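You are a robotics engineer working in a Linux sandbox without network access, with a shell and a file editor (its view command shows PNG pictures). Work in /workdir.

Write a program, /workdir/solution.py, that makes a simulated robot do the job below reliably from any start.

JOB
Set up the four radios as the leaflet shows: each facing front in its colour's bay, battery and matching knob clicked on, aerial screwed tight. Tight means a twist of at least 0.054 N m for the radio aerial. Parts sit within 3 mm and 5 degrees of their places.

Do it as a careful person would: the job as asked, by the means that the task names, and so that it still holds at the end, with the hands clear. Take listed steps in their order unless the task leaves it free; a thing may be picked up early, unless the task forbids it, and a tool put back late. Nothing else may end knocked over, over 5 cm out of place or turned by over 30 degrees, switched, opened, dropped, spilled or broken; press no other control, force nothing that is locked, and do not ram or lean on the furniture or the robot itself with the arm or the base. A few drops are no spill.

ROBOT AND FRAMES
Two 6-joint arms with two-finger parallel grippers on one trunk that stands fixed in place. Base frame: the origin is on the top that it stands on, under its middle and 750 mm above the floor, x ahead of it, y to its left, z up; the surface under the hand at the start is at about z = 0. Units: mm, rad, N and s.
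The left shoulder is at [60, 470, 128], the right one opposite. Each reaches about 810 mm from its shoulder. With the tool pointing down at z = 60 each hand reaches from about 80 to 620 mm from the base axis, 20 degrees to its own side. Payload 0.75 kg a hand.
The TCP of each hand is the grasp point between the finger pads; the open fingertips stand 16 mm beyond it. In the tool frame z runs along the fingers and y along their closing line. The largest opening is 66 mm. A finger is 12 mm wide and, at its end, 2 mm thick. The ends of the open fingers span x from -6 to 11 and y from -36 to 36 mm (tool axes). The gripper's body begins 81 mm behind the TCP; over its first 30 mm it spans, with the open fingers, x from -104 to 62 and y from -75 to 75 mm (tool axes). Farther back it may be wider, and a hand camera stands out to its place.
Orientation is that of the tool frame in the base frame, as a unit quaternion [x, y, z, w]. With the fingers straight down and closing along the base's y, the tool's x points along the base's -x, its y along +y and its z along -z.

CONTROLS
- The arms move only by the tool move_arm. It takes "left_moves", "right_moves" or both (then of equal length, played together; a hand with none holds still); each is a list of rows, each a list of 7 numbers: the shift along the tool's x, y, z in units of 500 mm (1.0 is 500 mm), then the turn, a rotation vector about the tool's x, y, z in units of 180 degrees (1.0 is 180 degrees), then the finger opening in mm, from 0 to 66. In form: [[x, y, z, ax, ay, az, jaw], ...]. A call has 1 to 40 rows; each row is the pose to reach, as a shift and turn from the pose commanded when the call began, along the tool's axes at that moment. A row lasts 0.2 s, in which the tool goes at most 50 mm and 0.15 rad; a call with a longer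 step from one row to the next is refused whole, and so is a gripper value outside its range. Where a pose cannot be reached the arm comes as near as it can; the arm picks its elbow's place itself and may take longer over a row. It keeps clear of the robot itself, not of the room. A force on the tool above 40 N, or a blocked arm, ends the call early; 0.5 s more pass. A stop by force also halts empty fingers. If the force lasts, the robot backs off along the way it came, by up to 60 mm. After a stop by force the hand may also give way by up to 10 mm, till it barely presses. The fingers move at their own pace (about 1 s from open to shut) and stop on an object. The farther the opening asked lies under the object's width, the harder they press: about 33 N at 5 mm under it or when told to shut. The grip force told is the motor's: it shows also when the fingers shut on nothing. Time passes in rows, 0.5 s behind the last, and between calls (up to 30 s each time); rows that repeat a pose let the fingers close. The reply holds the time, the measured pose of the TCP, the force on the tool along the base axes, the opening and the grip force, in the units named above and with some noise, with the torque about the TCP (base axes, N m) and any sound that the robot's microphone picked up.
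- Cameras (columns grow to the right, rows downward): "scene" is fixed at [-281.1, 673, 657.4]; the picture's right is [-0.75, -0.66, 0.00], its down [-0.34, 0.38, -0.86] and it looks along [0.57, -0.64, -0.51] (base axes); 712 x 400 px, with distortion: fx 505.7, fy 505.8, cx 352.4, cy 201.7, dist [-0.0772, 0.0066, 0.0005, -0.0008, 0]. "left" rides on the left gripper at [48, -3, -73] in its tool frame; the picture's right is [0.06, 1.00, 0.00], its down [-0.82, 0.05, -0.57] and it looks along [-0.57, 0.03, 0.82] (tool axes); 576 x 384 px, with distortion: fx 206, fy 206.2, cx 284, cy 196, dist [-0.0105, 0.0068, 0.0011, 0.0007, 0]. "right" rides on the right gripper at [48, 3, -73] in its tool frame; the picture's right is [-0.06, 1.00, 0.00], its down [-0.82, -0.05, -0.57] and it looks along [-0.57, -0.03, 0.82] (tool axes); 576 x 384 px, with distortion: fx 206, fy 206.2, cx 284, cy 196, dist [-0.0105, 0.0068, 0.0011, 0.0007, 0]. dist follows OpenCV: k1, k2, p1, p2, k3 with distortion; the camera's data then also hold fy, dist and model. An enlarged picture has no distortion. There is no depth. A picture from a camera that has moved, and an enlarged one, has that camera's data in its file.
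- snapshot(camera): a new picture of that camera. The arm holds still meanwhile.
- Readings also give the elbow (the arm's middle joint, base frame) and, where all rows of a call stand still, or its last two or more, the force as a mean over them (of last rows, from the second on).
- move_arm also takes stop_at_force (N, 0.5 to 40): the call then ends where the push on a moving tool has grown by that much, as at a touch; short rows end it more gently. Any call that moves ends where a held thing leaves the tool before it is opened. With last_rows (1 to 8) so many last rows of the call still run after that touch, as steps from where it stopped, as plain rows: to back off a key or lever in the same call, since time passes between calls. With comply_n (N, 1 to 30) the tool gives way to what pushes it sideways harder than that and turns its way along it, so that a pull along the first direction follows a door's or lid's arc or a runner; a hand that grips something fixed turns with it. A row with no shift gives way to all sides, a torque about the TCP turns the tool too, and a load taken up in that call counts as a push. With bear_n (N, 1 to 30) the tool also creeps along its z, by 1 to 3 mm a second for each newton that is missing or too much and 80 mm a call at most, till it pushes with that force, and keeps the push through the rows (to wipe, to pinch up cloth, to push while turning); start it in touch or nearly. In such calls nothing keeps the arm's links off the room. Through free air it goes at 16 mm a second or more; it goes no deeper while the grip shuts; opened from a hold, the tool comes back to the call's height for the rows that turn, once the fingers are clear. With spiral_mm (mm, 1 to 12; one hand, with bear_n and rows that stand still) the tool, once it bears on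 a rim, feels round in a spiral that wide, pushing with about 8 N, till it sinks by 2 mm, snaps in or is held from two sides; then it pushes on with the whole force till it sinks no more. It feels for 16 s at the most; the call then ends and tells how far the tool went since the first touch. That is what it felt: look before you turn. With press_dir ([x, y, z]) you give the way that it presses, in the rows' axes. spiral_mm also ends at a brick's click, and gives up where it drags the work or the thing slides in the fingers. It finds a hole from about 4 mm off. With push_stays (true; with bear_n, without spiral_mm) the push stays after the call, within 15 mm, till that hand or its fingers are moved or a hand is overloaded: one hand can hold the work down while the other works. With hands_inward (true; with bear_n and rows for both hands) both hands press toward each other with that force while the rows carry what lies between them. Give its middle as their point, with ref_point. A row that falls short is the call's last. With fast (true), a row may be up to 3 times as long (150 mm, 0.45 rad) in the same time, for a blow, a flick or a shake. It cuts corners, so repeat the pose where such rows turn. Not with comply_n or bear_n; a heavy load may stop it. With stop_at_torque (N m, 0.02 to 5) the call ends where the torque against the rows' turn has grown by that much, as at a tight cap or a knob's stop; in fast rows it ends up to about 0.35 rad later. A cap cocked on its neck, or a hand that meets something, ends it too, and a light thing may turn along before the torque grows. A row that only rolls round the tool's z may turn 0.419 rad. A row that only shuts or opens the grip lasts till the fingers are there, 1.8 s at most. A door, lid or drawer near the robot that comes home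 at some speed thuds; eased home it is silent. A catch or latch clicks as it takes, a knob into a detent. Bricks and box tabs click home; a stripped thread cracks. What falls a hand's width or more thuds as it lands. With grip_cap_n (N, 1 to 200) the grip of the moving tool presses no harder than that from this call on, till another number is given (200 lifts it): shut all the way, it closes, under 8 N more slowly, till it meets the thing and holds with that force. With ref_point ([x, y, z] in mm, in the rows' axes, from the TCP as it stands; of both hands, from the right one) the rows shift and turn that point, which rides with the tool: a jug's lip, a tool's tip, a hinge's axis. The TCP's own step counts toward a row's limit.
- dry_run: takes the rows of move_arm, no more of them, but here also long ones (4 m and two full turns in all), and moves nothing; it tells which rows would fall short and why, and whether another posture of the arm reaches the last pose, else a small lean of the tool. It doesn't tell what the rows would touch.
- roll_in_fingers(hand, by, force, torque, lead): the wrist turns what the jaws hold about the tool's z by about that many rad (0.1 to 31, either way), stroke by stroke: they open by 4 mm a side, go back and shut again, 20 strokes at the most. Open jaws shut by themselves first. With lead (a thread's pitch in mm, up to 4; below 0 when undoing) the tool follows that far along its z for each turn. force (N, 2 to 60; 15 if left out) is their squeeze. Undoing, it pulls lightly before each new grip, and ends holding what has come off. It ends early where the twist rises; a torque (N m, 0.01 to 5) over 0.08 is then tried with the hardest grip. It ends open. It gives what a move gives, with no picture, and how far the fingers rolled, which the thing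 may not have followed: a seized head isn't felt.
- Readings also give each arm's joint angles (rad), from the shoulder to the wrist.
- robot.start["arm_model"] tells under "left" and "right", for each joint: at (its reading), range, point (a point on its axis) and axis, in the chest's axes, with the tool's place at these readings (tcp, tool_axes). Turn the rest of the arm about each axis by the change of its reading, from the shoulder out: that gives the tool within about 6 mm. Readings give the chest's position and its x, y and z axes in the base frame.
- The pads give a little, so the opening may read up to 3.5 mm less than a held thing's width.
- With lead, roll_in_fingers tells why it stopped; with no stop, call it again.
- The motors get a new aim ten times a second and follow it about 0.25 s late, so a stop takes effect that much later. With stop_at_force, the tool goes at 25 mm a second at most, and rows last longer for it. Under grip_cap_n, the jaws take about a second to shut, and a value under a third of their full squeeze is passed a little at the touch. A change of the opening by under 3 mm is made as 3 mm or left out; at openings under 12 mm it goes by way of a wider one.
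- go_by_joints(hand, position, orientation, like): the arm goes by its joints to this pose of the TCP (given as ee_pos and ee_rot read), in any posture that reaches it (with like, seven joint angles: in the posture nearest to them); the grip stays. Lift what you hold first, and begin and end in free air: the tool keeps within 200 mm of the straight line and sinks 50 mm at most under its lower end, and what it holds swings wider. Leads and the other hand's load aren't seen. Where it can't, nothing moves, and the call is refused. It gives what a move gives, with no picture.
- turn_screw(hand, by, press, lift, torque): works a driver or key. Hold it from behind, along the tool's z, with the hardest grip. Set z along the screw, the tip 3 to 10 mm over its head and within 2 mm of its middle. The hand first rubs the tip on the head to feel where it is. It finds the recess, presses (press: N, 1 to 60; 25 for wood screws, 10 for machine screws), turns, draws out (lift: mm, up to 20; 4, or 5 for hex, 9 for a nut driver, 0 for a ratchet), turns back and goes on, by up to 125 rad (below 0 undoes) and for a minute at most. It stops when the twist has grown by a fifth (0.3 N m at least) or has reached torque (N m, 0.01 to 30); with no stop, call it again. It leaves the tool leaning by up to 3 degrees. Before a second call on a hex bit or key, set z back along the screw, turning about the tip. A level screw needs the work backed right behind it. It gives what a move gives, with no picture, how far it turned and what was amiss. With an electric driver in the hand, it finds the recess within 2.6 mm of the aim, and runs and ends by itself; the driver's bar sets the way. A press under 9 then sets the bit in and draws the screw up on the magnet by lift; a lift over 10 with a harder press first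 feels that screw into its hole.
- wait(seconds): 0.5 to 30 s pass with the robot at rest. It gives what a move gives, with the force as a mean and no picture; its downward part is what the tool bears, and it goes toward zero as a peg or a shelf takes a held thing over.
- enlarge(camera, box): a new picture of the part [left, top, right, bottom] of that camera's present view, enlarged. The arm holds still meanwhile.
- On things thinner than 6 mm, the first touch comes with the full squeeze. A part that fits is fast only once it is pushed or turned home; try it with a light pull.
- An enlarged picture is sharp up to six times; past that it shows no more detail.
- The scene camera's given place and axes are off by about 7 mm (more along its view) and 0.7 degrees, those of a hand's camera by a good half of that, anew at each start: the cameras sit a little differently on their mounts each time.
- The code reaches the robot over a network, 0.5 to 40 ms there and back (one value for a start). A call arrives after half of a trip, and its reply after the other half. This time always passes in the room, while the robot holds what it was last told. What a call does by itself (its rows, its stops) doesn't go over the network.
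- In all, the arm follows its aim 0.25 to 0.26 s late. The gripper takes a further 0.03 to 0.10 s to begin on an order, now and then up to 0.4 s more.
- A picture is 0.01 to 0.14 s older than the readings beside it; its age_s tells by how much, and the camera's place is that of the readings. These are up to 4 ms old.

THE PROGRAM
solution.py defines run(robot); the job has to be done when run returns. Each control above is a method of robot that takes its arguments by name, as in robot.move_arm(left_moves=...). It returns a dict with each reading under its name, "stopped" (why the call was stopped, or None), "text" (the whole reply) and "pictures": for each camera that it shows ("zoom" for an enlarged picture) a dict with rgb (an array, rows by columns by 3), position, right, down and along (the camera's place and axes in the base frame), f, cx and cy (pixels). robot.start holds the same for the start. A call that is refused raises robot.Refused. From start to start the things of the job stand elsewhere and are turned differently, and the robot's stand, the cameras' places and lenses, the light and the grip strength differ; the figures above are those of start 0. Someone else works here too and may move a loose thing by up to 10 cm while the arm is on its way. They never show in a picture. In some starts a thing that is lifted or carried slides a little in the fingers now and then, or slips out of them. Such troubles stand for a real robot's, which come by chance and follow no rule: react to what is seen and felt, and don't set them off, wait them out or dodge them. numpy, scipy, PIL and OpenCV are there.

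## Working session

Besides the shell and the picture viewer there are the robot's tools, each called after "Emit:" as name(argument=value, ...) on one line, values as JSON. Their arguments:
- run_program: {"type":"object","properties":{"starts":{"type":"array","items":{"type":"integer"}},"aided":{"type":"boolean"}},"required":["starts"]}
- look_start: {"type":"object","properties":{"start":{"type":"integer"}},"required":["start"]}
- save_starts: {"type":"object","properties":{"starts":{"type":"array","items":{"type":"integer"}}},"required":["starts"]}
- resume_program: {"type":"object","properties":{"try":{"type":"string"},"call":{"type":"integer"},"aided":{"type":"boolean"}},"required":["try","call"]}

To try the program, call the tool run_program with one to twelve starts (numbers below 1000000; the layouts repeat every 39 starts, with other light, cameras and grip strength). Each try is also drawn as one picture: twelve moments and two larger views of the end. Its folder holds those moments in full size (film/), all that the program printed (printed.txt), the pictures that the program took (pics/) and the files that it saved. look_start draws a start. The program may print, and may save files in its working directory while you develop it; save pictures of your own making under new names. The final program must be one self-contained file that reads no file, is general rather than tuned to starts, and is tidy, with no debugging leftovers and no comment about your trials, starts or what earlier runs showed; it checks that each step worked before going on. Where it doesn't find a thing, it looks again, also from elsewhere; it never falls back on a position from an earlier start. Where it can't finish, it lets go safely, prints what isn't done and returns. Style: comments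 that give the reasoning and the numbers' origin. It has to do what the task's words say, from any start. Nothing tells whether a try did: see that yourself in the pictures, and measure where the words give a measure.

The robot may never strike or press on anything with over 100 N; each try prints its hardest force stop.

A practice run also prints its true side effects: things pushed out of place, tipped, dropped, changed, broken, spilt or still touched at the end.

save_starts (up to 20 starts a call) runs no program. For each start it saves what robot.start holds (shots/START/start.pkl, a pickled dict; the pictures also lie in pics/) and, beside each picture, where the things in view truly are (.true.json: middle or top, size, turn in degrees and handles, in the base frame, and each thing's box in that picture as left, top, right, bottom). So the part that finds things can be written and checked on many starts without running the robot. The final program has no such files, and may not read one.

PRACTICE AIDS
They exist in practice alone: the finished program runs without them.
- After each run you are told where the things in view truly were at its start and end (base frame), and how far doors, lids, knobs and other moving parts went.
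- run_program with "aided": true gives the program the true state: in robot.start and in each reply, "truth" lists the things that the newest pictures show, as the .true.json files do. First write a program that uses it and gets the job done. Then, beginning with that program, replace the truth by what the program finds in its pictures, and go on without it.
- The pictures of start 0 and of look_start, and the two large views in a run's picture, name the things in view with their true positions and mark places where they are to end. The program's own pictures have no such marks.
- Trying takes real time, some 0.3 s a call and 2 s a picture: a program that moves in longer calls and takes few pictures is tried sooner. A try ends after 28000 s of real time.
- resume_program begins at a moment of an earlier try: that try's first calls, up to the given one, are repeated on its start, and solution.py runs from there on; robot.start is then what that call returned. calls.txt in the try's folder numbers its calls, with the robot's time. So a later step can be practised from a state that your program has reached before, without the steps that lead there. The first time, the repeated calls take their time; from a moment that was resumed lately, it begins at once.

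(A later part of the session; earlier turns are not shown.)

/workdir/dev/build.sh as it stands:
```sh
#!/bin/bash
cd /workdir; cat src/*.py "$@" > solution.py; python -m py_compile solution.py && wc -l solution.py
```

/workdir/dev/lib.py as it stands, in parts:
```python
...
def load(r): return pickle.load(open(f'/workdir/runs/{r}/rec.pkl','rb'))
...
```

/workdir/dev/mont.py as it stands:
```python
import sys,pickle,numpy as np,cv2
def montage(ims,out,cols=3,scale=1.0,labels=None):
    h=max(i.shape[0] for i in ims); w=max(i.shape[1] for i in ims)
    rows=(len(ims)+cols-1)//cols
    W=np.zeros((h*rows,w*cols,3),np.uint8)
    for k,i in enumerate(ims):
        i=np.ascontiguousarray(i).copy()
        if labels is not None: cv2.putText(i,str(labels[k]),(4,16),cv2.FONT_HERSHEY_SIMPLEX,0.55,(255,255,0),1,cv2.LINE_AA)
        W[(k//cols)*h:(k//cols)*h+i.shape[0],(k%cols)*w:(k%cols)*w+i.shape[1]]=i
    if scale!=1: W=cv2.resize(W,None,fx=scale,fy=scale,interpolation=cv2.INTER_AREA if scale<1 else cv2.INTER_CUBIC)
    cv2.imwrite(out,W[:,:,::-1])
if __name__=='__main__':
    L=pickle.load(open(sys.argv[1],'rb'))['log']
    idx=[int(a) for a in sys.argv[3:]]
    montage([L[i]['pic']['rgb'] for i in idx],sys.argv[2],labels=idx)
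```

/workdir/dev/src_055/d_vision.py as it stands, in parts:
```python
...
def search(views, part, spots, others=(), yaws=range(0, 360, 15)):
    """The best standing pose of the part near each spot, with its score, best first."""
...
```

View /workdir/runs/055_start24/film.png

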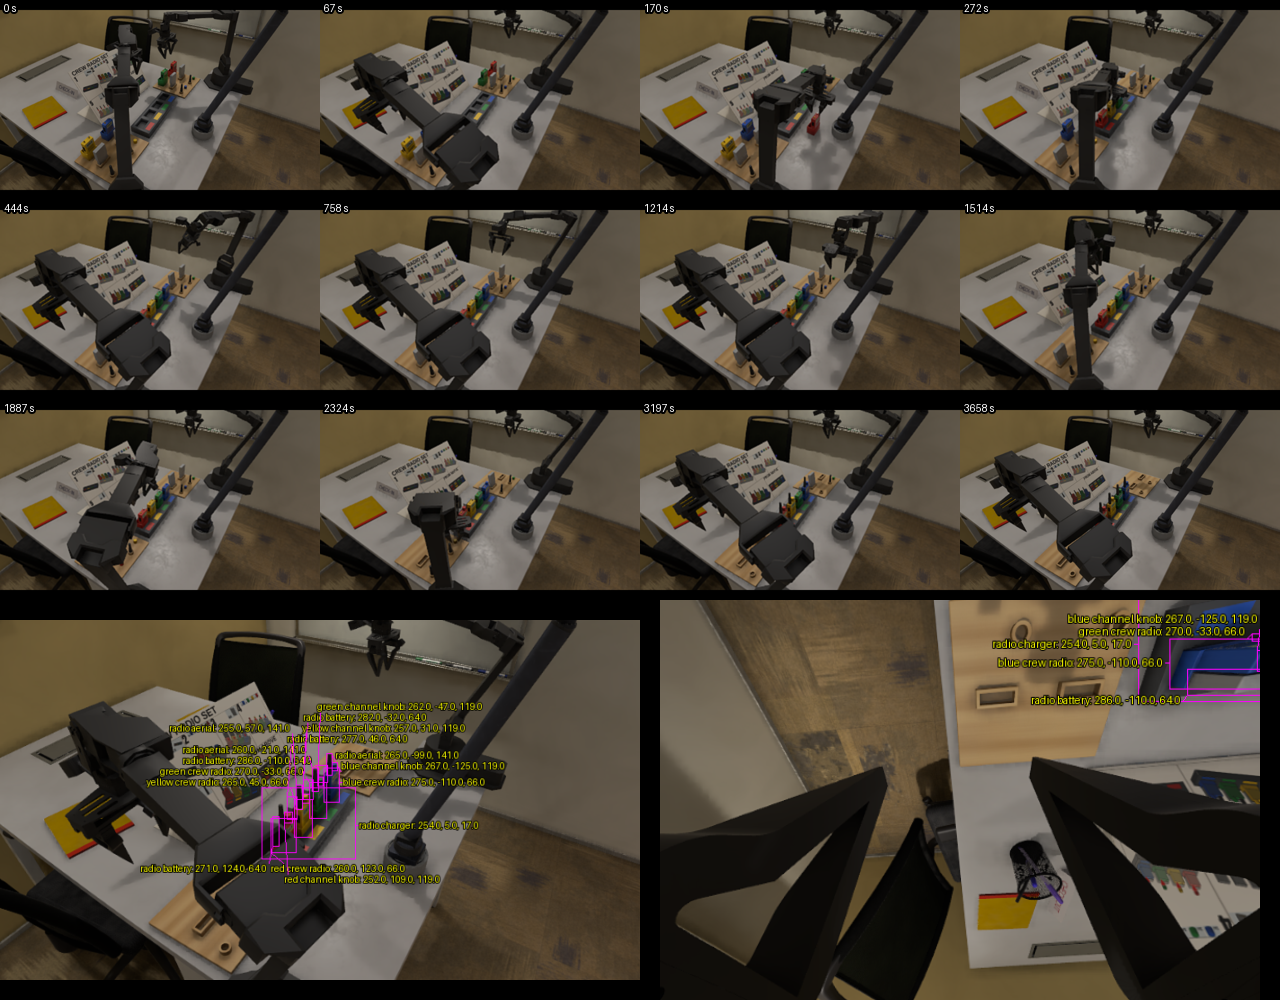

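View /workdir/runs/055_start21/film.png

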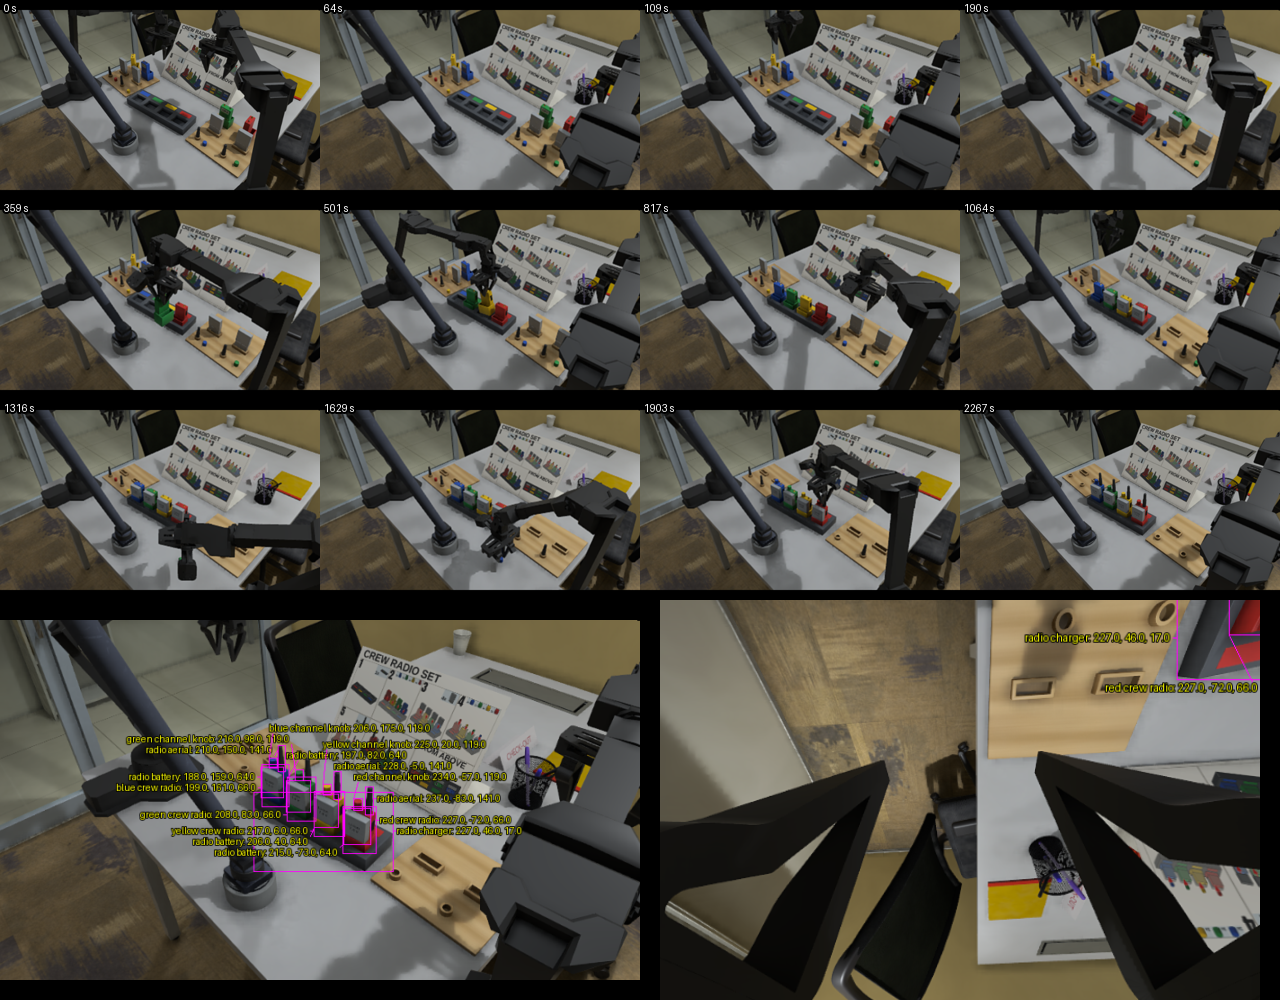

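```bash
cd /workdir/dev; cat > pp.py <<'E'
import sys,glob,re,cv2,numpy as np
from mont import montage
run,a,b=sys.argv[1],int(sys.argv[2]),int(sys.argv[3]);kind=sys.argv[4] if len(sys.argv)>4 else ''
fs=sorted((int(re.search(r'/(\d+)_',f[f.rfind('/'):]).group(1)),f) for f in glob.glob(f'/workdir/runs/{run}/pics/*{kind}.png'))
fs=[(i,f) for i,f in fs if a<=i<=b]
n=int(sys.argv[5]) if len(sys.argv)>5 else 20
if len(fs)>n: fs=[fs[int(k)] for k in np.linspace(0,len(fs)-1,n)]
print([i for i,_ in fs])
montage([cv2.resize(cv2.imread(f)[:,:,::-1],(576,384)) for _,f in fs],'/workdir/pics/a.png',cols=4,scale=0.8,labels=[i for i,_ in fs])
E
awk '{d=$2-p; if(d>12) print $0, "gap", d; p=$2}' ../runs/055_start24/calls.txt | head -80 | tr '\n' ';'; echo; ls ../runs/055_start24/pics | grep png | sort -n | tr '\n' ' ' | sed 's/.png//g' | cut -c1-5000
```

```text
30 67.3 s move_arm gap 12.4;57 120.2 s move_arm gap 14.3;316 444.2 s move_arm gap 34.8;332 496.3 s move_arm gap 22.2;349 550.0 s move_arm gap 21.4;366 600.9 s move_arm gap 21.1;380 664.0 s move_arm gap 35;392 701.3 s move_arm gap 15.7;409 758.2 s dry_run gap 20.7;428 801.2 s move_arm gap 15.7;442 865.0 s move_arm gap 34.2;458 910.2 s dry_run gap 16.1;471 946.3 s move_arm gap 13.3;488 1006.3 s dry_run gap 29.4;507 1054.0 s dry_run gap 30;526 1095.6 s move_arm gap 16.7;544 1150.7 s dry_run gap 21.2;573 1213.9 s dry_run gap 30;590 1273.0 s dry_run gap 26.4;608 1322.3 s move_arm gap 18.3;625 1370.6 s move_arm gap 12.8;640 1436.1 s move_arm gap 34.2;694 1577.5 s dry_run gap 30.1;742 1714.5 s dry_run gap 30;779 1798.8 s dry_run gap 16.6;816 1886.9 s move_arm gap 37.5;832 1929.7 s dry_run gap 13;874 2010.9 s move_arm gap 12.7;1025 2196.7 s move_arm gap 13.7;1378 2666.2 s move_arm gap 34.2;1418 2792.4 s dry_run gap 30;1429 2822.2 s move_arm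 gap 13.1;1438 2861.8 s move_arm gap 21.5;1452 2899.2 s move_arm gap 16.6;1462 2957.1 s move_arm gap 34.2;1485 3031.7 s move_arm gap 21.7;1501 3079.0 s move_arm gap 34.1;1512 3110.7 s move_arm gap 18.9;1523 3162.7 s move_arm gap 28.5;1532 3196.6 s move_arm gap 14.1;1545 3241.8 s dry_run gap 30;1580 3367.6 s move_arm gap 34.5;1589 3406.2 s dry_run gap 18.7;
000_left 000_right 000_scene 005_right 007_zoom 010_zoom 013_right 015_right 017_right 021_right 024_right 026_right 029_right 031_right 034_right 036_right 040_left 042_zoom 045_zoom 048_left 050_left 052_left 055_left 057_left 060_left 062_left 064_left 067_left 069_left 073_zoom 085_zoom 090_zoom 113_zoom 124_zoom 129_zoom 130_left 131_zoom 137_zoom 138_left 139_zoom 146_zoom 147_left 148_zoom 152_zoom 157_zoom 167_zoom 172_zoom 173_right 174_zoom 178_zoom 179_right 180_zoom 187_zoom 188_right 189_zoom 194_zoom 199_zoom 209_zoom 214_zoom 215_left 216_zoom 221_zoom 222_left 223_zoom 230_zoom 231_left 232_zoom 236_zoom 239_zoom 250_zoom 254_zoom 277_zoom 287_zoom 292_zoom 293_right 294_zoom 300_zoom 301_right 302_zoom 309_zoom 310_right 311_zoom 315_zoom 319_zoom 329_zoom 337_right 341_right 345_right 350_right 354_zoom 358_zoom 363_zoom 368_zoom 373_zoom 377_zoom 382_zoom 387_zoom 392_zoom 396_zoom 401_zoom 405_zoom 410_right 413_right 417_right 420_right 424_zoom 428_zoom 433_zoom 438_zoom 442_zoom 447_zoom 451_zoom 457_zoom 462_zoom 471_zoom 476_right 479_right 483_right 486_right 490_zoom 494_zoom 499_zoom 503_zoom 509_zoom 513_zoom 517_zoom 521_zoom 525_zoom 531_zoom 535_zoom 540_right 544_right 555_right 559_zoom 564_zoom 575_zoom 579_zoom 584_zoom 589_zoom 593_zoom 600_zoom 609_right 613_right 623_right 628_zoom 632_zoom 637_zoom 641_zoom 647_zoom 651_zoom 656_zoom 660_zoom 664_zoom 668_zoom 674_zoom 678_zoom 683_left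 686_left 689_left 693_left 697_zoom 701_zoom 705_zoom 710_zoom 714_zoom 718_zoom 723_zoom 727_zoom 732_zoom 737_left 741_left 745_left 749_left 753_zoom 759_zoom 763_zoom 767_zoom 773_zoom 778_zoom 783_zoom 788_left 791_left 794_left 799_left 803_zoom 808_zoom 813_zoom 823_zoom 827_zoom 831_zoom 837_zoom 842_zoom 847_zoom 852_zoom 863_left 867_left 871_left 878_zoom 882_zoom 886_zoom 891_zoom 896_zoom 901_zoom 906_zoom 918_zoom 923_zoom 929_zoom 934_zoom 942_zoom 952_zoom 956_zoom 957_zoom 959_zoom 960_zoom 965_zoom 966_zoom 973_zoom 974_zoom 991_zoom 1002_zoom 1006_zoom 1007_zoom 1009_zoom 1010_zoom 1015_zoom 1016_zoom 1023_zoom 1024_zoom 1036_zoom 1058_zoom 1068_zoom 1072_zoom 1073_zoom 1075_zoom 1076_zoom 1081_zoom 1082_zoom 1089_zoom 1090_zoom 1102_zoom 1127_zoom 1137_zoom 1141_zoom 1142_zoom 1146_zoom 1147_zoom 1154_zoom 1155_zoom 1170_zoom 1180_zoom 1184_zoom 1185_zoom 1188_zoom 1189_zoom 1203_zoom 1214_zoom 1218_zoom 1219_zoom 1222_zoom 1223_zoom 1230_zoom 1231_zoom 1243_zoom 1253_zoom 1257_zoom 1258_zoom 1263_zoom 1264_zoom 1271_zoom 1272_zoom 1277_zoom 1283_zoom 1289_zoom 1296_zoom 1302_zoom 1310_zoom 1320_zoom 1324_zoom 1325_zoom 1330_zoom 1331_zoom 1337_zoom 1338_zoom 1344_zoom 1350_zoom 1359_zoom 1364_zoom 1372_zoom 1375_zoom 1385_zoom 1389_zoom 1390_zoom 1395_zoom 1396_zoom 1402_zoom 1403_zoom 1408_zoom 1416_zoom 1422_zoom 1427_zoom 1437_zoom 1441_right 1443_right 1447_zoom 1451_zoom 1455_zoom 1460_zoom 1464_zoom 1469_zoom 1473_zoom 1477_right 1479_right 1482_right 1484_right 1488_zoom 1491_zoom 1495_zoom 1497_zoom 1499_zoom 1502_zoom 1504_zoom 1508_zoom 1511_zoom 1516_zoom 1519_zoom 1522_left 1524_left 1526_left 1529_left 1532_zoom 1535_zoom 1538_zoom 1542_zoom 1545_zoom 1548_zoom 1550_zoom 1552_zoom 1557_right 1560_right 1569_right 1573_zoom 1576_zoom 1579_zoom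 1584_zoom 1586_zoom 1589_zoom 1591_zoom 1593_zoom 1595_zoom 1598_zoom 1600_zoom 1605_left 1608_left 1611_left 1614_left 1617_zoom 1621_zoom 1624_zoom 1627_zoom 1633_zoom 1638_zoom 1642_right 1644_right 1647_right 1649_right 1652_zoom 1654_zoom 1657_zoom 1659_zoom 1663_zoom 1684_zoom 1689_zoom 1708_zoom 1718_zoom 1723_zoom 1724_zoom 1726_zoom 1727_zoom 1732_zoom 1733_zoom 1740_zoom 1741_zoom 1760_zoom 1770_zoom 1774_zoom 1775_zoom 1780_zoom 1781_zoom 1788_zoom 1789_zoom 1804_zoom 1814_zoom 1815_zoom 1819_zoom 1820_zoom 1823_zoom 1824_zoom 1831_zoom 1832_zoom 1837_zoom 1844_zoom 1849_zoom 1855_zoom 1862_zoom 
```

```bash
cd /workdir/dev; python pp.py 055_start24 292 406 '' 24
```

```text
[292, 293, 294, 300, 301, 302, 310, 311, 315, 319, 329, 337, 345, 350, 354, 358, 363, 368, 377, 382, 387, 392, 396, 405]
```

View /workdir/pics/a.png

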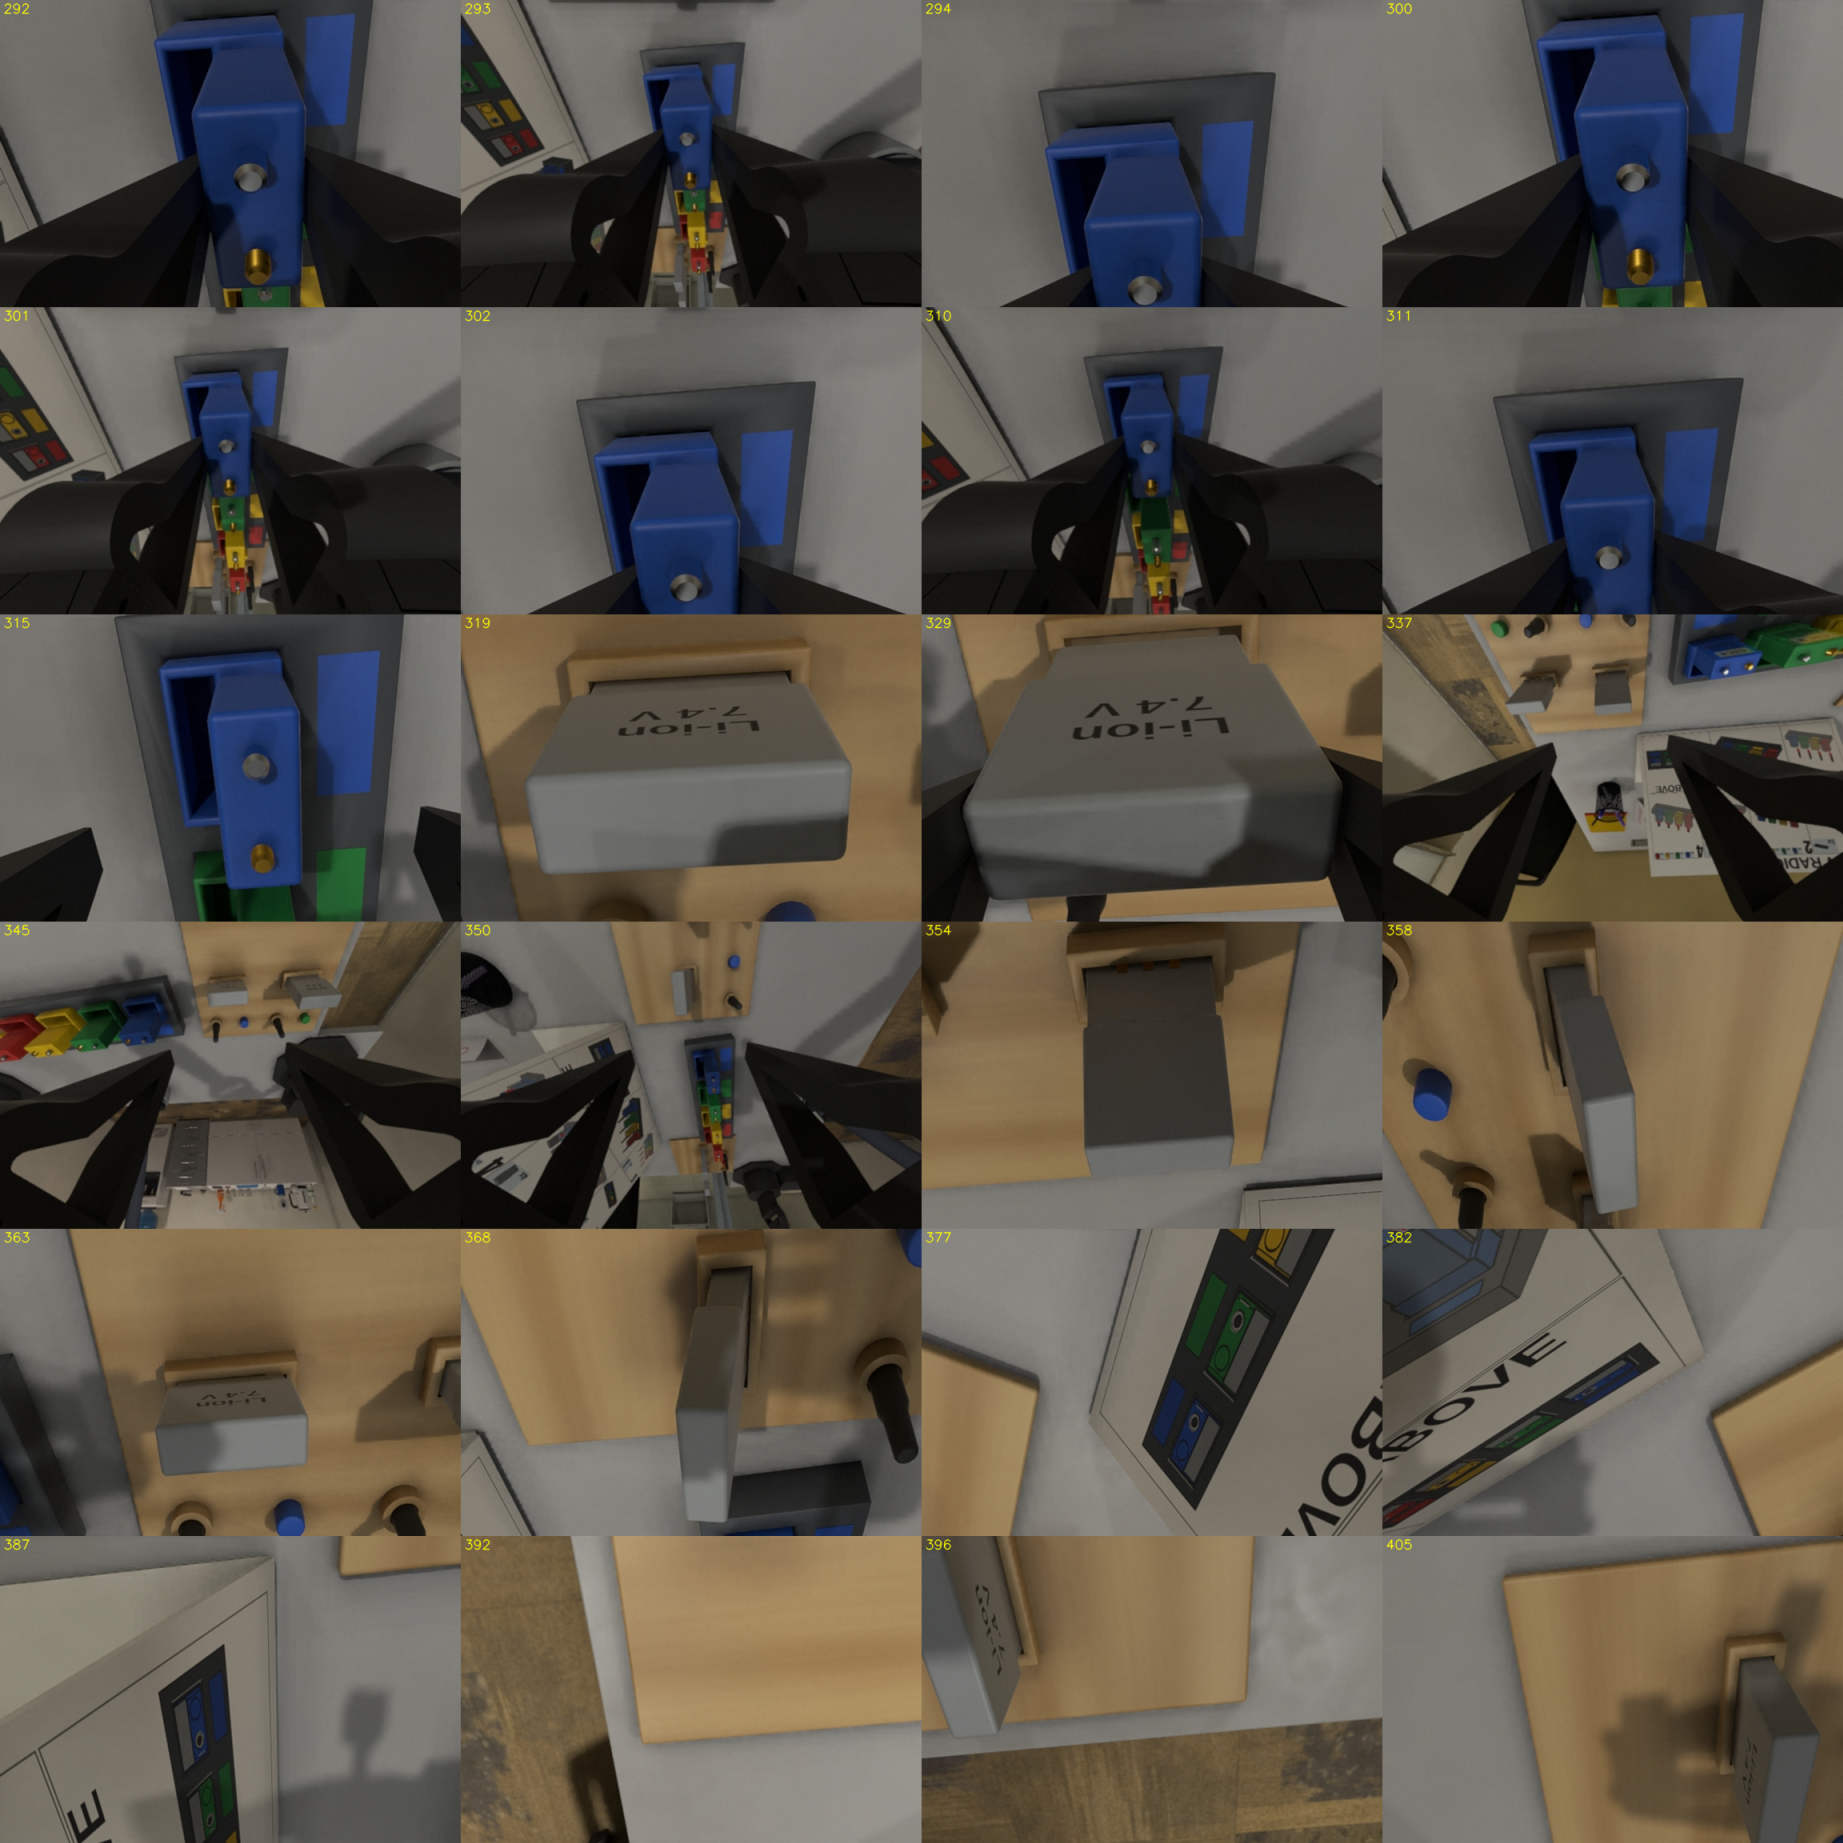

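```bash
cd /workdir/dev; cat > x18.py <<'E'
_id2=identify;_fails=[0]
def identify(*a):
    r=_id2(*a);_fails[0]=0 if r[0]>0.63 else _fails[0]+1
    if _fails[0]>=4: raise RuntimeError('four candidates refused')
    return r
E
./build.sh dev/hook.py dev/x18.py
```

```text
2272 solution.py
```

Emit:
run_program(starts=[21,24,22], aided=true)

```text
start 21: the program ran to its end; ended at 1342 s after 993 calls; force stops 0; side effects: none; picture: runs/056_start21/film.png
truly, at the start (base frame, mm): radio charger middle [227.0, 46.0, 17.0], turned 97.0 degrees; red crew radio middle [360.0, -312.0, 63.0], turned -176.0 degrees; yellow crew radio middle [365.0, 390.0, 63.0], turned -135.0 degrees; green crew radio middle [367.0, -202.0, 63.0], turned -90.0 degrees; blue crew radio middle [367.0, 292.0, 63.0], turned -93.0 degrees; radio battery middle [297.0, -322.0, 55.0], turned -90.0 degrees; red channel knob middle [228.0, 392.0, 18.0], turned -93.0 degrees; radio aerial middle [223.0, -294.0, 40.0], turned -90.0 degrees; radio battery middle [303.0, 416.0, 55.0], turned -93.0 degrees; yellow channel knob middle [212.0, 258.0, 18.0], turned -10.0 degrees; radio aerial middle [231.0, 448.0, 40.0], turned -93.0 degrees; radio battery middle [297.0, -202.0, 55.0], turned -90.0 degrees; green channel knob middle [223.0, -350.0, 18.0], turned -90.0 degrees; radio aerial middle [223.0, -174.0, 40.0], turned -90.0 degrees; radio battery middle [296.0, 296.0, 55.0], turned -93.0 degrees; blue channel knob middle [216.0, -214.0, 18.0], turned 166.0 degrees
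truly, at the end (base frame, mm): radio charger middle [227.0, 46.0, 17.0], turned 97.0 degrees; red crew radio middle [227.0, -72.0, 66.0], turned 98.0 degrees; yellow crew radio middle [218.0, 5.0, 66.0], turned 98.0 degrees; green crew radio middle [209.0, 83.0, 66.0], turned 97.0 degrees; blue crew radio middle [200.0, 160.0, 66.0], turned 98.0 degrees; radio battery middle [207.0, 4.0, 64.0], turned 97.0 degrees; red channel knob middle [234.0, -57.0, 119.0], turned 114.0 degrees; radio aerial middle [229.0, -6.0, 141.0], turned 59.0 degrees; radio battery middle [198.0, 81.0, 64.0], turned 97.0 degrees; yellow channel knob middle [225.0, 20.0, 119.0], turned -122.0 degrees; radio aerial middle [176.0, 462.0, 7.0], turned -20.0 degrees; radio battery middle [216.0, -73.0, 64.0], turned 98.0 degrees; green channel knob middle [216.0, 97.0, 119.0], turned -143.0 degrees; radio aerial middle [238.0, -83.0, 141.0], turned 29.0 degrees; radio battery middle [188.0, 159.0, 64.0], turned 98.0 degrees; blue channel knob middle [207.0, 175.0, 119.0], turned 98.0 degrees
the aerial could not be fitted; the aerial is not in the fingers any more; the aerial lies where it cannot be taken
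the aerial could not be fitted; the aerial lies where it cannot be taken
Not done: green radio's aerial

start 24: the program ran to its end; ended at 1108 s after 921 calls; force stops 0; side effects: crew radios aerial2 is still touched; picture: runs/056_start24/film.png
truly, at the start (base frame, mm): radio charger middle [253.0, 5.0, 17.0], turned -86.0 degrees; red crew radio middle [367.0, -372.0, 63.0], turned -90.0 degrees; yellow crew radio middle [352.0, 372.0, 63.0], turned -88.0 degrees; green crew radio middle [367.0, -252.0, 63.0], turned -90.0 degrees; blue crew radio middle [356.0, 252.0, 63.0], turned -88.0 degrees; radio battery middle [297.0, -372.0, 55.0], turned -90.0 degrees; radio aerial middle [223.0, -344.0, 40.0], turned -90.0 degrees; radio battery middle [281.0, 369.0, 55.0], turned -88.0 degrees; yellow channel knob middle [230.0, 218.0, 18.0], turned 21.0 degrees; radio aerial middle [207.0, 394.0, 40.0], turned -88.0 degrees; radio battery middle [297.0, -252.0, 55.0], turned -90.0 degrees; green channel knob middle [223.0, -400.0, 18.0], turned -90.0 degrees; radio aerial middle [223.0, -224.0, 40.0], turned -90.0 degrees; radio battery middle [286.0, 249.0, 55.0], turned -88.0 degrees; blue channel knob middle [223.0, -280.0, 18.0], turned -90.0 degrees; crew radio parts board middle [295.0, -312.0, 12.0], turned -90.0 degrees
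truly, at the end (base frame, mm): radio charger middle [254.0, 5.0, 17.0], turned -86.0 degrees; red crew radio middle [261.0, 123.0, 66.0], turned -86.0 degrees; yellow crew radio middle [265.0, 45.0, 66.0], turned -86.0 degrees; green crew radio middle [270.0, -33.0, 66.0], turned -85.0 degrees; blue crew radio middle [275.0, -111.0, 66.0], turned -85.0 degrees; radio battery middle [287.0, -110.0, 64.0], turned -86.0 degrees; red channel knob middle [252.0, 109.0, 119.0], turned -39.0 degrees; radio aerial middle [265.0, -99.0, 141.0], turned -127.0 degrees; radio battery middle [272.0, 123.0, 64.0], turned -86.0 degrees; yellow channel knob middle [257.0, 31.0, 119.0], turned 70.0 degrees; radio aerial middle [150.0, 403.0, 10.0], turned 94.0 degrees; radio battery middle [281.0, -32.0, 64.0], turned -86.0 degrees; green channel knob middle [262.0, -47.0, 119.0], turned -128.0 degrees; radio aerial middle [260.0, -21.0, 141.0], turned -140.0 degrees; radio battery middle [277.0, 46.0, 64.0], turned -86.0 degrees; blue channel knob middle [267.0, -125.0, 119.0], turned -130.0 degrees
the aerial could not be fitted; the aerial is not in the fingers any more; the aerial lies where it cannot be taken
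the aerial could not be fitted; the aerial lies where it cannot be taken
Not done: red radio's aerial

start 22: the program ran to its end; ended at 1459 s after 1051 calls; force stops 0; side effects: none; picture: runs/056_start22/film.png
truly, at the start (base frame, mm): radio charger middle [247.0, 40.0, 17.0], turned -34.0 degrees; red crew radio middle [351.0, -373.0, 63.0], turned -90.0 degrees; yellow crew radio middle [367.0, 372.0, 63.0], turned -90.0 degrees; green crew radio middle [350.0, -253.0, 63.0], turned -90.0 degrees; blue crew radio middle [367.0, 252.0, 63.0], turned -90.0 degrees; radio battery middle [280.0, -374.0, 55.0], turned -90.0 degrees; red channel knob middle [223.0, 344.0, 18.0], turned -90.0 degrees; radio aerial middle [207.0, -346.0, 40.0], turned -90.0 degrees; radio battery middle [297.0, 372.0, 55.0], turned -90.0 degrees; yellow channel knob middle [212.0, 212.0, 18.0], turned 162.0 degrees; radio aerial middle [223.0, 400.0, 40.0], turned -90.0 degrees; radio battery middle [280.0, -254.0, 55.0], turned -90.0 degrees; green channel knob middle [221.0, -387.0, 18.0], turned -136.0 degrees; radio aerial middle [206.0, -226.0, 40.0], turned -90.0 degrees; radio battery middle [297.0, 252.0, 55.0], turned -90.0 degrees; blue channel knob middle [213.0, -275.0, 18.0], turned -102.0 degrees
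truly, at the end (base frame, mm): radio charger middle [247.0, 40.0, 17.0], turned -34.0 degrees; red crew radio middle [158.0, 118.0, 66.0], turned -34.0 degrees; yellow crew radio middle [223.0, 73.0, 66.0], turned -34.0 degrees; green crew radio middle [287.0, 29.0, 66.0], turned -33.0 degrees; blue crew radio middle [351.0, -15.0, 66.0], turned -33.0 degrees; radio battery middle [357.0, -5.0, 64.0], turned -33.0 degrees; red channel knob middle [164.0, 103.0, 119.0], turned 9.0 degrees; radio aerial middle [336.0, -15.0, 141.0], turned -74.0 degrees; radio battery middle [165.0, 127.0, 64.0], turned -34.0 degrees; yellow channel knob middle [229.0, 58.0, 119.0], turned -68.0 degrees; radio aerial middle [143.0, 117.0, 141.0], turned -2.0 degrees; radio battery middle [293.0, 39.0, 64.0], turned -32.0 degrees; green channel knob middle [293.0, 14.0, 119.0], turned -96.0 degrees; radio aerial middle [271.0, 29.0, 141.0], turned -91.0 degrees; radio battery middle [229.0, 83.0, 64.0], turned -35.0 degrees; blue channel knob middle [357.0, -30.0, 119.0], turned -107.0 degrees
All four radios are set up.
```

```bash
cd /workdir; python dev/events.py 056 30 | cut -c1-200; grep -n -A22 "MISHAP the aerial is not in the fingers" runs/056_start21/log.txt | cut -c1-180 | head -50;  grep -n -A22 "MISHAP the aerial is not in the fingers" runs/056_start24/log.txt | cut -c1-180 | head -50
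```

```text
== 056_start21 done 15 spirals 12 pushes 8 calls 993
   78 picked False right red radio w 65.8 None
   772 MOVED red channel knob [235. -57. 120.] -> [233. -61. 120.] yaw 113.0 tilt 2
   857 !! move_arm ['stopped in row 8 (left hand): the held thing left the tool; the commanded pose is now the measured one']
   857 MISHAP the aerial is not in the fingers any more __init__ dropped
   857 MOVED radio aerial [231. 448.  40.] -> [188. 445.  15.] yaw 138.0 tilt 110
   887 FOUND AGAIN aerial [182.3 450.1 14.4] tilt 105 yaw -93 buried 0.0
   887 IDENT 2 views merit 0.77 [182.3 450.1 14.4] tilt 105
   901 MISHAP the aerial lies where it cannot be taken plan_turn g
   904 MISHAP the aerial could not be fitted; the aerial is not in the fingers any more; the aerial lies where it cannot be taken install _install
   908 MOVED radio aerial [187. 449.  14.] -> [185. 453.  13.] yaw 124.0 tilt 106
   951 MOVED radio aerial [185. 453.  13.] -> [181. 457.  11.] yaw 12.0 tilt 102
   989 MISHAP the aerial lies where it cannot be taken plan_turn g
   992 MISHAP the aerial could not be fitted; the aerial lies where it cannot be taken install _install
   993 MOVED radio aerial [181. 457.  11.] -> [176. 462.   7.] yaw -20.0 tilt 90
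== 056_start22 done 16 spirals 4 pushes 8 calls 1051
   182 !! move_arm ['heard: thud', 'stopped in row 8 (left hand): the held thing left the tool; the commanded pose is now the measured one']
   182 MISHAP the yellow radio is not in the fingers any more __init__ dropped
   182 SLID yellow crew radio 131 at [368. 372.  63.] tilt 0
   219 FOUND AGAIN yellow radio [392. 361.2 62.2] tilt 0 yaw -91 buried 0.0
   219 IDENT 4 views merit 0.81 [391.8 361.4 62.3] tilt 0
   315 SLID radio battery 48 at [ 280. -256.  133.] tilt 0
   316 !! move_arm ['heard: thud', 'stopped in row 1 (right hand): the held thing left the tool; the commanded pose is now the measured one']
   316 MISHAP the battery is not in the fingers any more __init__ dropped
   316 MOVED radio battery [ 280. -254.   55.] -> [ 280. -148.   30.] yaw 93.0 tilt 94
   345 FOUND AGAIN battery [ 289.6 -157.6 30.9] tilt 95 yaw 95 buried 0.0
   345 IDENT 3 views merit 0.78 [ 289.6 -157.6 30.9] tilt 95
   347 TURN battery right merit 17.1 open 31 pick z [-0.2 6.4 -7.7] x up 0.64 goal [167. -65.2 26. ] tilt 90 z [ 3.5 -6.1 -7.1]
   375 MOVED radio battery [ 279. -148.  167.] -> [179. -96. 165.] yaw 138.0 tilt 89
   376 MOVED radio battery [ 279. -147.   51.] -> [178. -97.  46.] yaw 126.0 tilt 89
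   378 MOVED radio battery [178. -97.  46.] -> [178. -96.  39.] yaw 106.0 tilt 89
   380 MOVED radio battery [178. -96.  39.] -> [178. -97.  33.] yaw 87.0 tilt 88
   383 MOVED radio battery [178. -97.  33.] -> [178. -97.  26.] yaw 64.0 tilt 89
   390 TURN battery right merit 17.1 open 31 pick z [-3.2 5.6 -7.7] x up 0.64 goal [ 190. -105. 0.] tilt 0 z [-7.7 0. -6.4]
   416 MOVED radio battery [179. -96. 165.] -> [ 176. -100.  162.] yaw 66.0 tilt 90
   417 MOVED radio battery [179. -96. 165.] -> [ 177. -100.  221.] yaw 45.0 tilt 90
== 056_start24 done 15 spirals 3 pushes 9 calls 921
   193 picked False left yellow radio w 65.8 None
   508 MOVED radio battery [277.  46.  78.] -> [275.  47.  67.] yaw -86.0 tilt 2
   830 !! move_arm ['stopped in row 7 (left hand): the held thing left the tool; the commanded pose is now the measured one']
   830 MISHAP the aerial is not in the fingers any more __init__ dropped
   830 MOVED radio aerial [207. 394.  40.] -> [151. 403.  11.] yaw 100.0 tilt 102
   855 FOUND AGAIN aerial [140.1 406.8 9.3] tilt 100 yaw -44 buried 0.0
   855 IDENT 1 views merit 0.75 [140.1 406.8 9.3] tilt 100
   855 MISHAP the aerial lies where it cannot be taken plan_turn g
   858 MISHAP the aerial could not be fitted; the aerial is not in the fingers any more; the aerial lies where it cannot be taken install _install
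   917 MISHAP the aerial lies where it cannot be taken plan_turn g
   920 MISHAP the aerial could not be fitted; the aerial lies where it cannot be taken install _install
401:[857]   MISHAP the aerial is not in the fingers any more __init__ dropped
402-[871]      not allowed [223.3 467.3 265.2] [  0.   0. -10.]
403-[872]      not allowed [216.7 464.4 265.2] [  0.   0. -10.]
404-[873]      not allowed [230.5 467.1 265.2] [  0.   0. -10.]
405-[874]      not allowed [223.3 405.9 261.4] [-0.   2.6 -9.7]
406-[875]      not allowed [242.6 408.8 261.4] [-1.1  2.3 -9.7]
407-[876]      not allowed [204.5 411.5 261.4] [ 1.1  2.3 -9.7]
408-[886]      not allowed [178.3 383.7 162.2] [-0.   5.  -8.7]
409-[887]      not allowed [204.9 388.2 162.2] [-2.1  4.5 -8.7]
410-[887]   IDENT 2 views merit 0.77 [182.3 450.1  14.4] tilt 105
411-[887]   FOUND AGAIN aerial [182.3 450.1  14.4] tilt 105 yaw -93 buried 0.0
412-[888]      not allowed [192.8 458.5  29.2] [-1.4 -1.1 -9.8]
413-[889]      not allowed [191.1 457.1  29.8] [  0.  -0. -10.]
414-[890]      not allowed [194.4 459.8  28.2] [-2.7 -2.1 -9.4]
415-[891]      not allowed [195.9 461.   26.8] [-3.9 -3.1 -8.7]
416-[892]      not allowed [190.6 456.8  29.9] [-2.7 -2.1 -9.4]
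417-[893]      not allowed [192.4 458.2  29.4] [-3.9 -3.1 -8.7]
418-[894]      not allowed [188.8 455.3  30.1] [-1.4 -1.1 -9.8]
419-[895]      not allowed [187.  453.9  29.8] [  0.  -0. -10.]
420-[896]      not allowed [177.9 446.5  20.4] [-3.9 -3.1 -8.7]
421-[897]      not allowed [174.4 443.6  23. ] [-3.9 -3.1 -8.7]
422-[898]      not allowed [176.4 445.3  21.8] [-2.7 -2.1 -9.4]
423-[899]      not allowed [201.1 465.2  30.2] [ 1.4  1.1 -9.8]
362:[830]   MISHAP the aerial is not in the fingers any more __init__ dropped
363-[844]      not allowed [190.3 416.2 265.4] [  0.   0. -10.]
364-[845]      not allowed [184.6 413.6 265.4] [  0.   0. -10.]
365-[846]      not allowed [196.5 416.2 265.4] [  0.   0. -10.]
366-[847]      not allowed [190.3 354.8 261.1] [-0.   2.6 -9.7]
367-[848]      not allowed [210.5 357.9 261.1] [-1.1  2.3 -9.7]
368-[849]      not allowed [170.6 360.5 261.1] [ 1.1  2.3 -9.7]
369-[854]      not allowed [135.3 342.7 161.3] [-0.   5.  -8.7]
370-[855]      not allowed [108.4 350.1 161.3] [ 2.1  4.5 -8.7]
371-[855]   IDENT 1 views merit 0.75 [140.1 406.8   9.3] tilt 100
372-[855]   FOUND AGAIN aerial [140.1 406.8   9.3] tilt 100 yaw -44 buried 0.0
373-[855]   MISHAP the aerial lies where it cannot be taken plan_turn g
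374-[858]   MISHAP the aerial could not be fitted; the aerial is not in the fingers any more; the aerial lies where it cannot be taken install _install
375-[858] install aerial yellow radio
376-[861]     sight 161 aerial  sup 0.89 n 63 d [0.  0.1 1.  0.1 0.  0. ]
377-[868]     glide [-0.5  0.1 -0.2] [ 0.2 -0.4 -0. ] [ 0.3 -1.2  1.1]
378-[871]     sight 162 aerial held sup 0.81 n 68 d [-1.5  0.8  0.5  0.5  1.2  0. ]
379-[872]     sight 163 aerial held sup 0.84 n 82 d [-1.1  0.6  1.1 -0.2 -0.   0. ]
380-[872]   picked True left aerial w 12.7 [ 6.4 -2.  35.3]
381-[876]     sight 164 aerial held sup 0.60 n 84 d [-0.4  0.7 -1.2  0.6  0.3 -0. ]
382-[877]     sight 165 aerial held sup 0.95 n 65 d [ 0.2 -0.  -0.4  0.2  0.2 -0. ]
383-[878]     sight 166 yellow radio  sup 0.85 n 139 d [0.2 0.4 0.2 0.1 0.  0.5]
384-[878]    rel [-0.7  4.6 20.2  5.4 -6. ]
```

```bash
cd /workdir/dev; cat > s1.py <<'E'
from lib import *
ims=[];lab=[]
for run,a,b in (('056_start21',850,888),('056_start24',824,856)):
    st,log,_=load(run)
    for i in range(a,b):
        n,k,r=log[i]
        if r.get('pictures') and n in('snapshot','enlarge'): ims.append(list(r['pictures'].values())[0]['rgb']);lab.append(run[-2:]+' '+str(i))
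        if n=='dry_run' and i in (870,873,885,843,853): print(i,r['text'][:400])
    for i in range(a,a+9):
        n,k,r=log[i];print(i,n,r['left_ee_pos'] if 'left_ee_pos' in r else '',r.get('left_gripper_width'),r.get('stopped'),[(t['centre'],t['tilt']) for t in r.get('truth',[]) if 'aerial' in t['name'] and t['centre'][1]>380])
st,log,_=load('056_start21')
for i in range(887,900): print(i,log[i][2]['text'][:330])
montage(ims,'/workdir/pics/a.png',cols=4,scale=0.8,labels=lab)
E
python s1.py
```

```text
870 left hand would fall short: row 5, 6, 7, 8, 9, 10, 11, 12 (row 5: joint 6 at its end (1 is at the shoulder); short by 6.0 mm and 2.251 rad; another posture of the arm reaches the last pose)
873 left hand would fall short: row 5, 6, 7, 8, 9, 10, 11, 12 (row 5: joint 6 at its end (1 is at the shoulder); short by 5.0 mm and 1.972 rad; another posture of the arm reaches the last pose)
885 left hand would fall short: row 6, 7, 8, 9, 10, 11, 12 (row 6: joint 6 at its end (1 is at the shoulder); short by 5.0 mm and 0.942 rad; another posture of the arm reaches the last pose)
850 move_arm [233.1, 450.2, 50.7] 26.0 None [([231.0, 448.0, 40.0], 0)]
851 move_arm [234.4, 451.8, 46.9] 26.0 None [([231.0, 448.0, 40.0], 0)]
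852 move_arm [233.8, 451.3, 43.9] 26.0 None [([231.0, 448.0, 40.0], 0)]
853 move_arm [233.0, 451.3, 43.4] 12.7 None [([231.0, 448.0, 40.0], 0)]
854 move_arm [234.5, 453.2, 67.3] 12.7 None [([233.0, 449.0, 64.0], 0)]
855 enlarge  None None [([233.0, 449.0, 64.0], 0)]
856 move_arm [233.6, 454.7, 186.2] 0.0 stopped in row 8 (left hand): the held thing left the tool; the commanded pose is now the measured one [([188.0, 445.0, 15.0], 110)]
857 move_arm [233.7, 454.9, 186.4] 22.1 None [([188.0, 445.0, 15.0], 110)]
858 move_arm [234.4, 454.5, 238.4] 22.1 None [([188.0, 446.0, 14.0], 110)]
843 left hand would fall short: row 4, 5, 6, 7, 8, 9, 10, 11, 12 (row 4: joint 6 at its end (1 is at the shoulder); short by 7.0 mm and 2.723 rad; another posture of the arm reaches the last pose)
853 left hand would fall short: row 4, 5, 6, 7, 8, 9, 10, 11, 12 (row 4: joint 6 at its end (1 is at the shoulder); short by 6.0 mm and 2.461 rad; another posture of the arm reaches the last pose)
824 move_arm [209.1, 394.0, 48.1] 25.5 None [([206.0, 394.0, 40.0], 0)]
825 move_arm [209.6, 394.1, 45.0] 25.5 None [([206.0, 394.0, 40.0], 0)]
826 move_arm [209.1, 394.7, 44.4] 12.7 None [([207.0, 395.0, 40.0], 1)]
827 move_arm [210.3, 394.5, 70.3] 12.7 None [([208.0, 394.0, 66.0], 1)]
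828 enlarge  None None [([208.0, 394.0, 66.0], 1)]
829 move_arm [208.5, 398.7, 173.2] 0.0 stopped in row 7 (left hand): the held thing left the tool; the commanded pose is now the measured one [([151.0, 403.0, 11.0], 102)]
830 move_arm [208.6, 399.0, 173.6] 22.1 None [([151.0, 403.0, 11.0], 102)]
831 move_arm [209.9, 398.2, 223.9] 22.1 None [([151.0, 403.0, 11.0], 102)]
832 move_arm [209.8, 398.3, 224.5] 65.5 None [([151.0, 403.0, 11.0], 102)]
887 left hand would fall short: row 6, 7, 8, 9, 10, 11, 12 (row 6: the arm would meet the robot's body; short by 2.0 mm and 0.052 rad; no clear posture reaches the last pose from here)
888 left hand would fall short: row 7, 8, 9, 10, 11, 12 (row 7: the arm would meet the robot's body; short by 31.0 mm and 0.0 rad; no clear posture reaches the last pose from here)
889 left hand would fall short: row 6, 7, 8, 9, 10, 11, 12 (row 6: the arm would meet the robot's body; short by 2.0 mm and 0.052 rad; no clear posture reaches the last pose from here)
890 left hand would fall short: row 6, 7, 8, 9, 10, 11, 12 (row 6: the arm would meet the robot's body; short by 2.0 mm and 0.07 rad; no clear posture reaches the last pose from here; it does with the tool turned by [0.367, 0.279, -0.262] rad about the base axes)
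891 left hand would fall short: row 6, 7, 8, 9, 10, 11, 12 (row 6: the arm would meet the robot's body; short by 3.0 mm and 0.052 rad; no clear posture reaches the last pose from here; it does with the tool turned by [0.401, 0.297, -0.175] rad about the base axes)
892 left hand would fall short: row 6, 7, 8, 9, 10, 11, 12 (row 6: the arm would meet the robot's body; short by 4.0 mm and 0.052 rad; no clear posture reaches the last pose from here; it does with the tool turned by [0.367, 0.279, -0.262] rad about the base axes)
893 left hand would fall short: row 6, 7, 8, 9, 10, 11, 12 (row 6: the arm would meet the robot's body; short by 3.0 mm and 0.052 rad; no clear posture reaches the last pose from here)
894 left hand would fall short: row 7, 8, 9, 10, 11, 12 (row 7: the arm would meet the robot's body; short by 30.0 mm and 0.0 rad; no clear posture reaches the last pose from here)
895 left hand would fall short: row 5, 6, 7, 8, 9, 10, 11, 12 (row 5: the arm would meet the robot's body; short by 12.0 mm and 0.297 rad; no clear posture reaches the last pose from here)
896 left hand would fall short: row 5, 6, 7, 8, 9, 10, 11, 12 (row 5: the arm would meet the robot's body; short by 4.0 mm and 0.035 rad; no clear posture reaches the last pose from here)
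897 left hand would fall short: row 5, 6, 7, 8, 9, 10, 11, 12 (row 5: the arm would meet the robot's body; short by 9.0 mm and 0.227 rad; no clear posture reaches the last pose from here)
898 left hand would fall short: row 7, 8, 9, 10, 11, 12 (row 7: the arm would meet the robot's body; short by 7.0 mm and 0.0 rad; no clear posture reaches the last pose from here; it does with the tool turned by [0.07, 0.506, 0.087] rad about the base axes)
899 left hand would fall short: row 5, 6, 7, 8, 9, 10, 11, 12 (row 5: the arm would meet the robot's body; short by 3.0 mm and 0.035 rad; no clear posture reaches the last pose from here)
```

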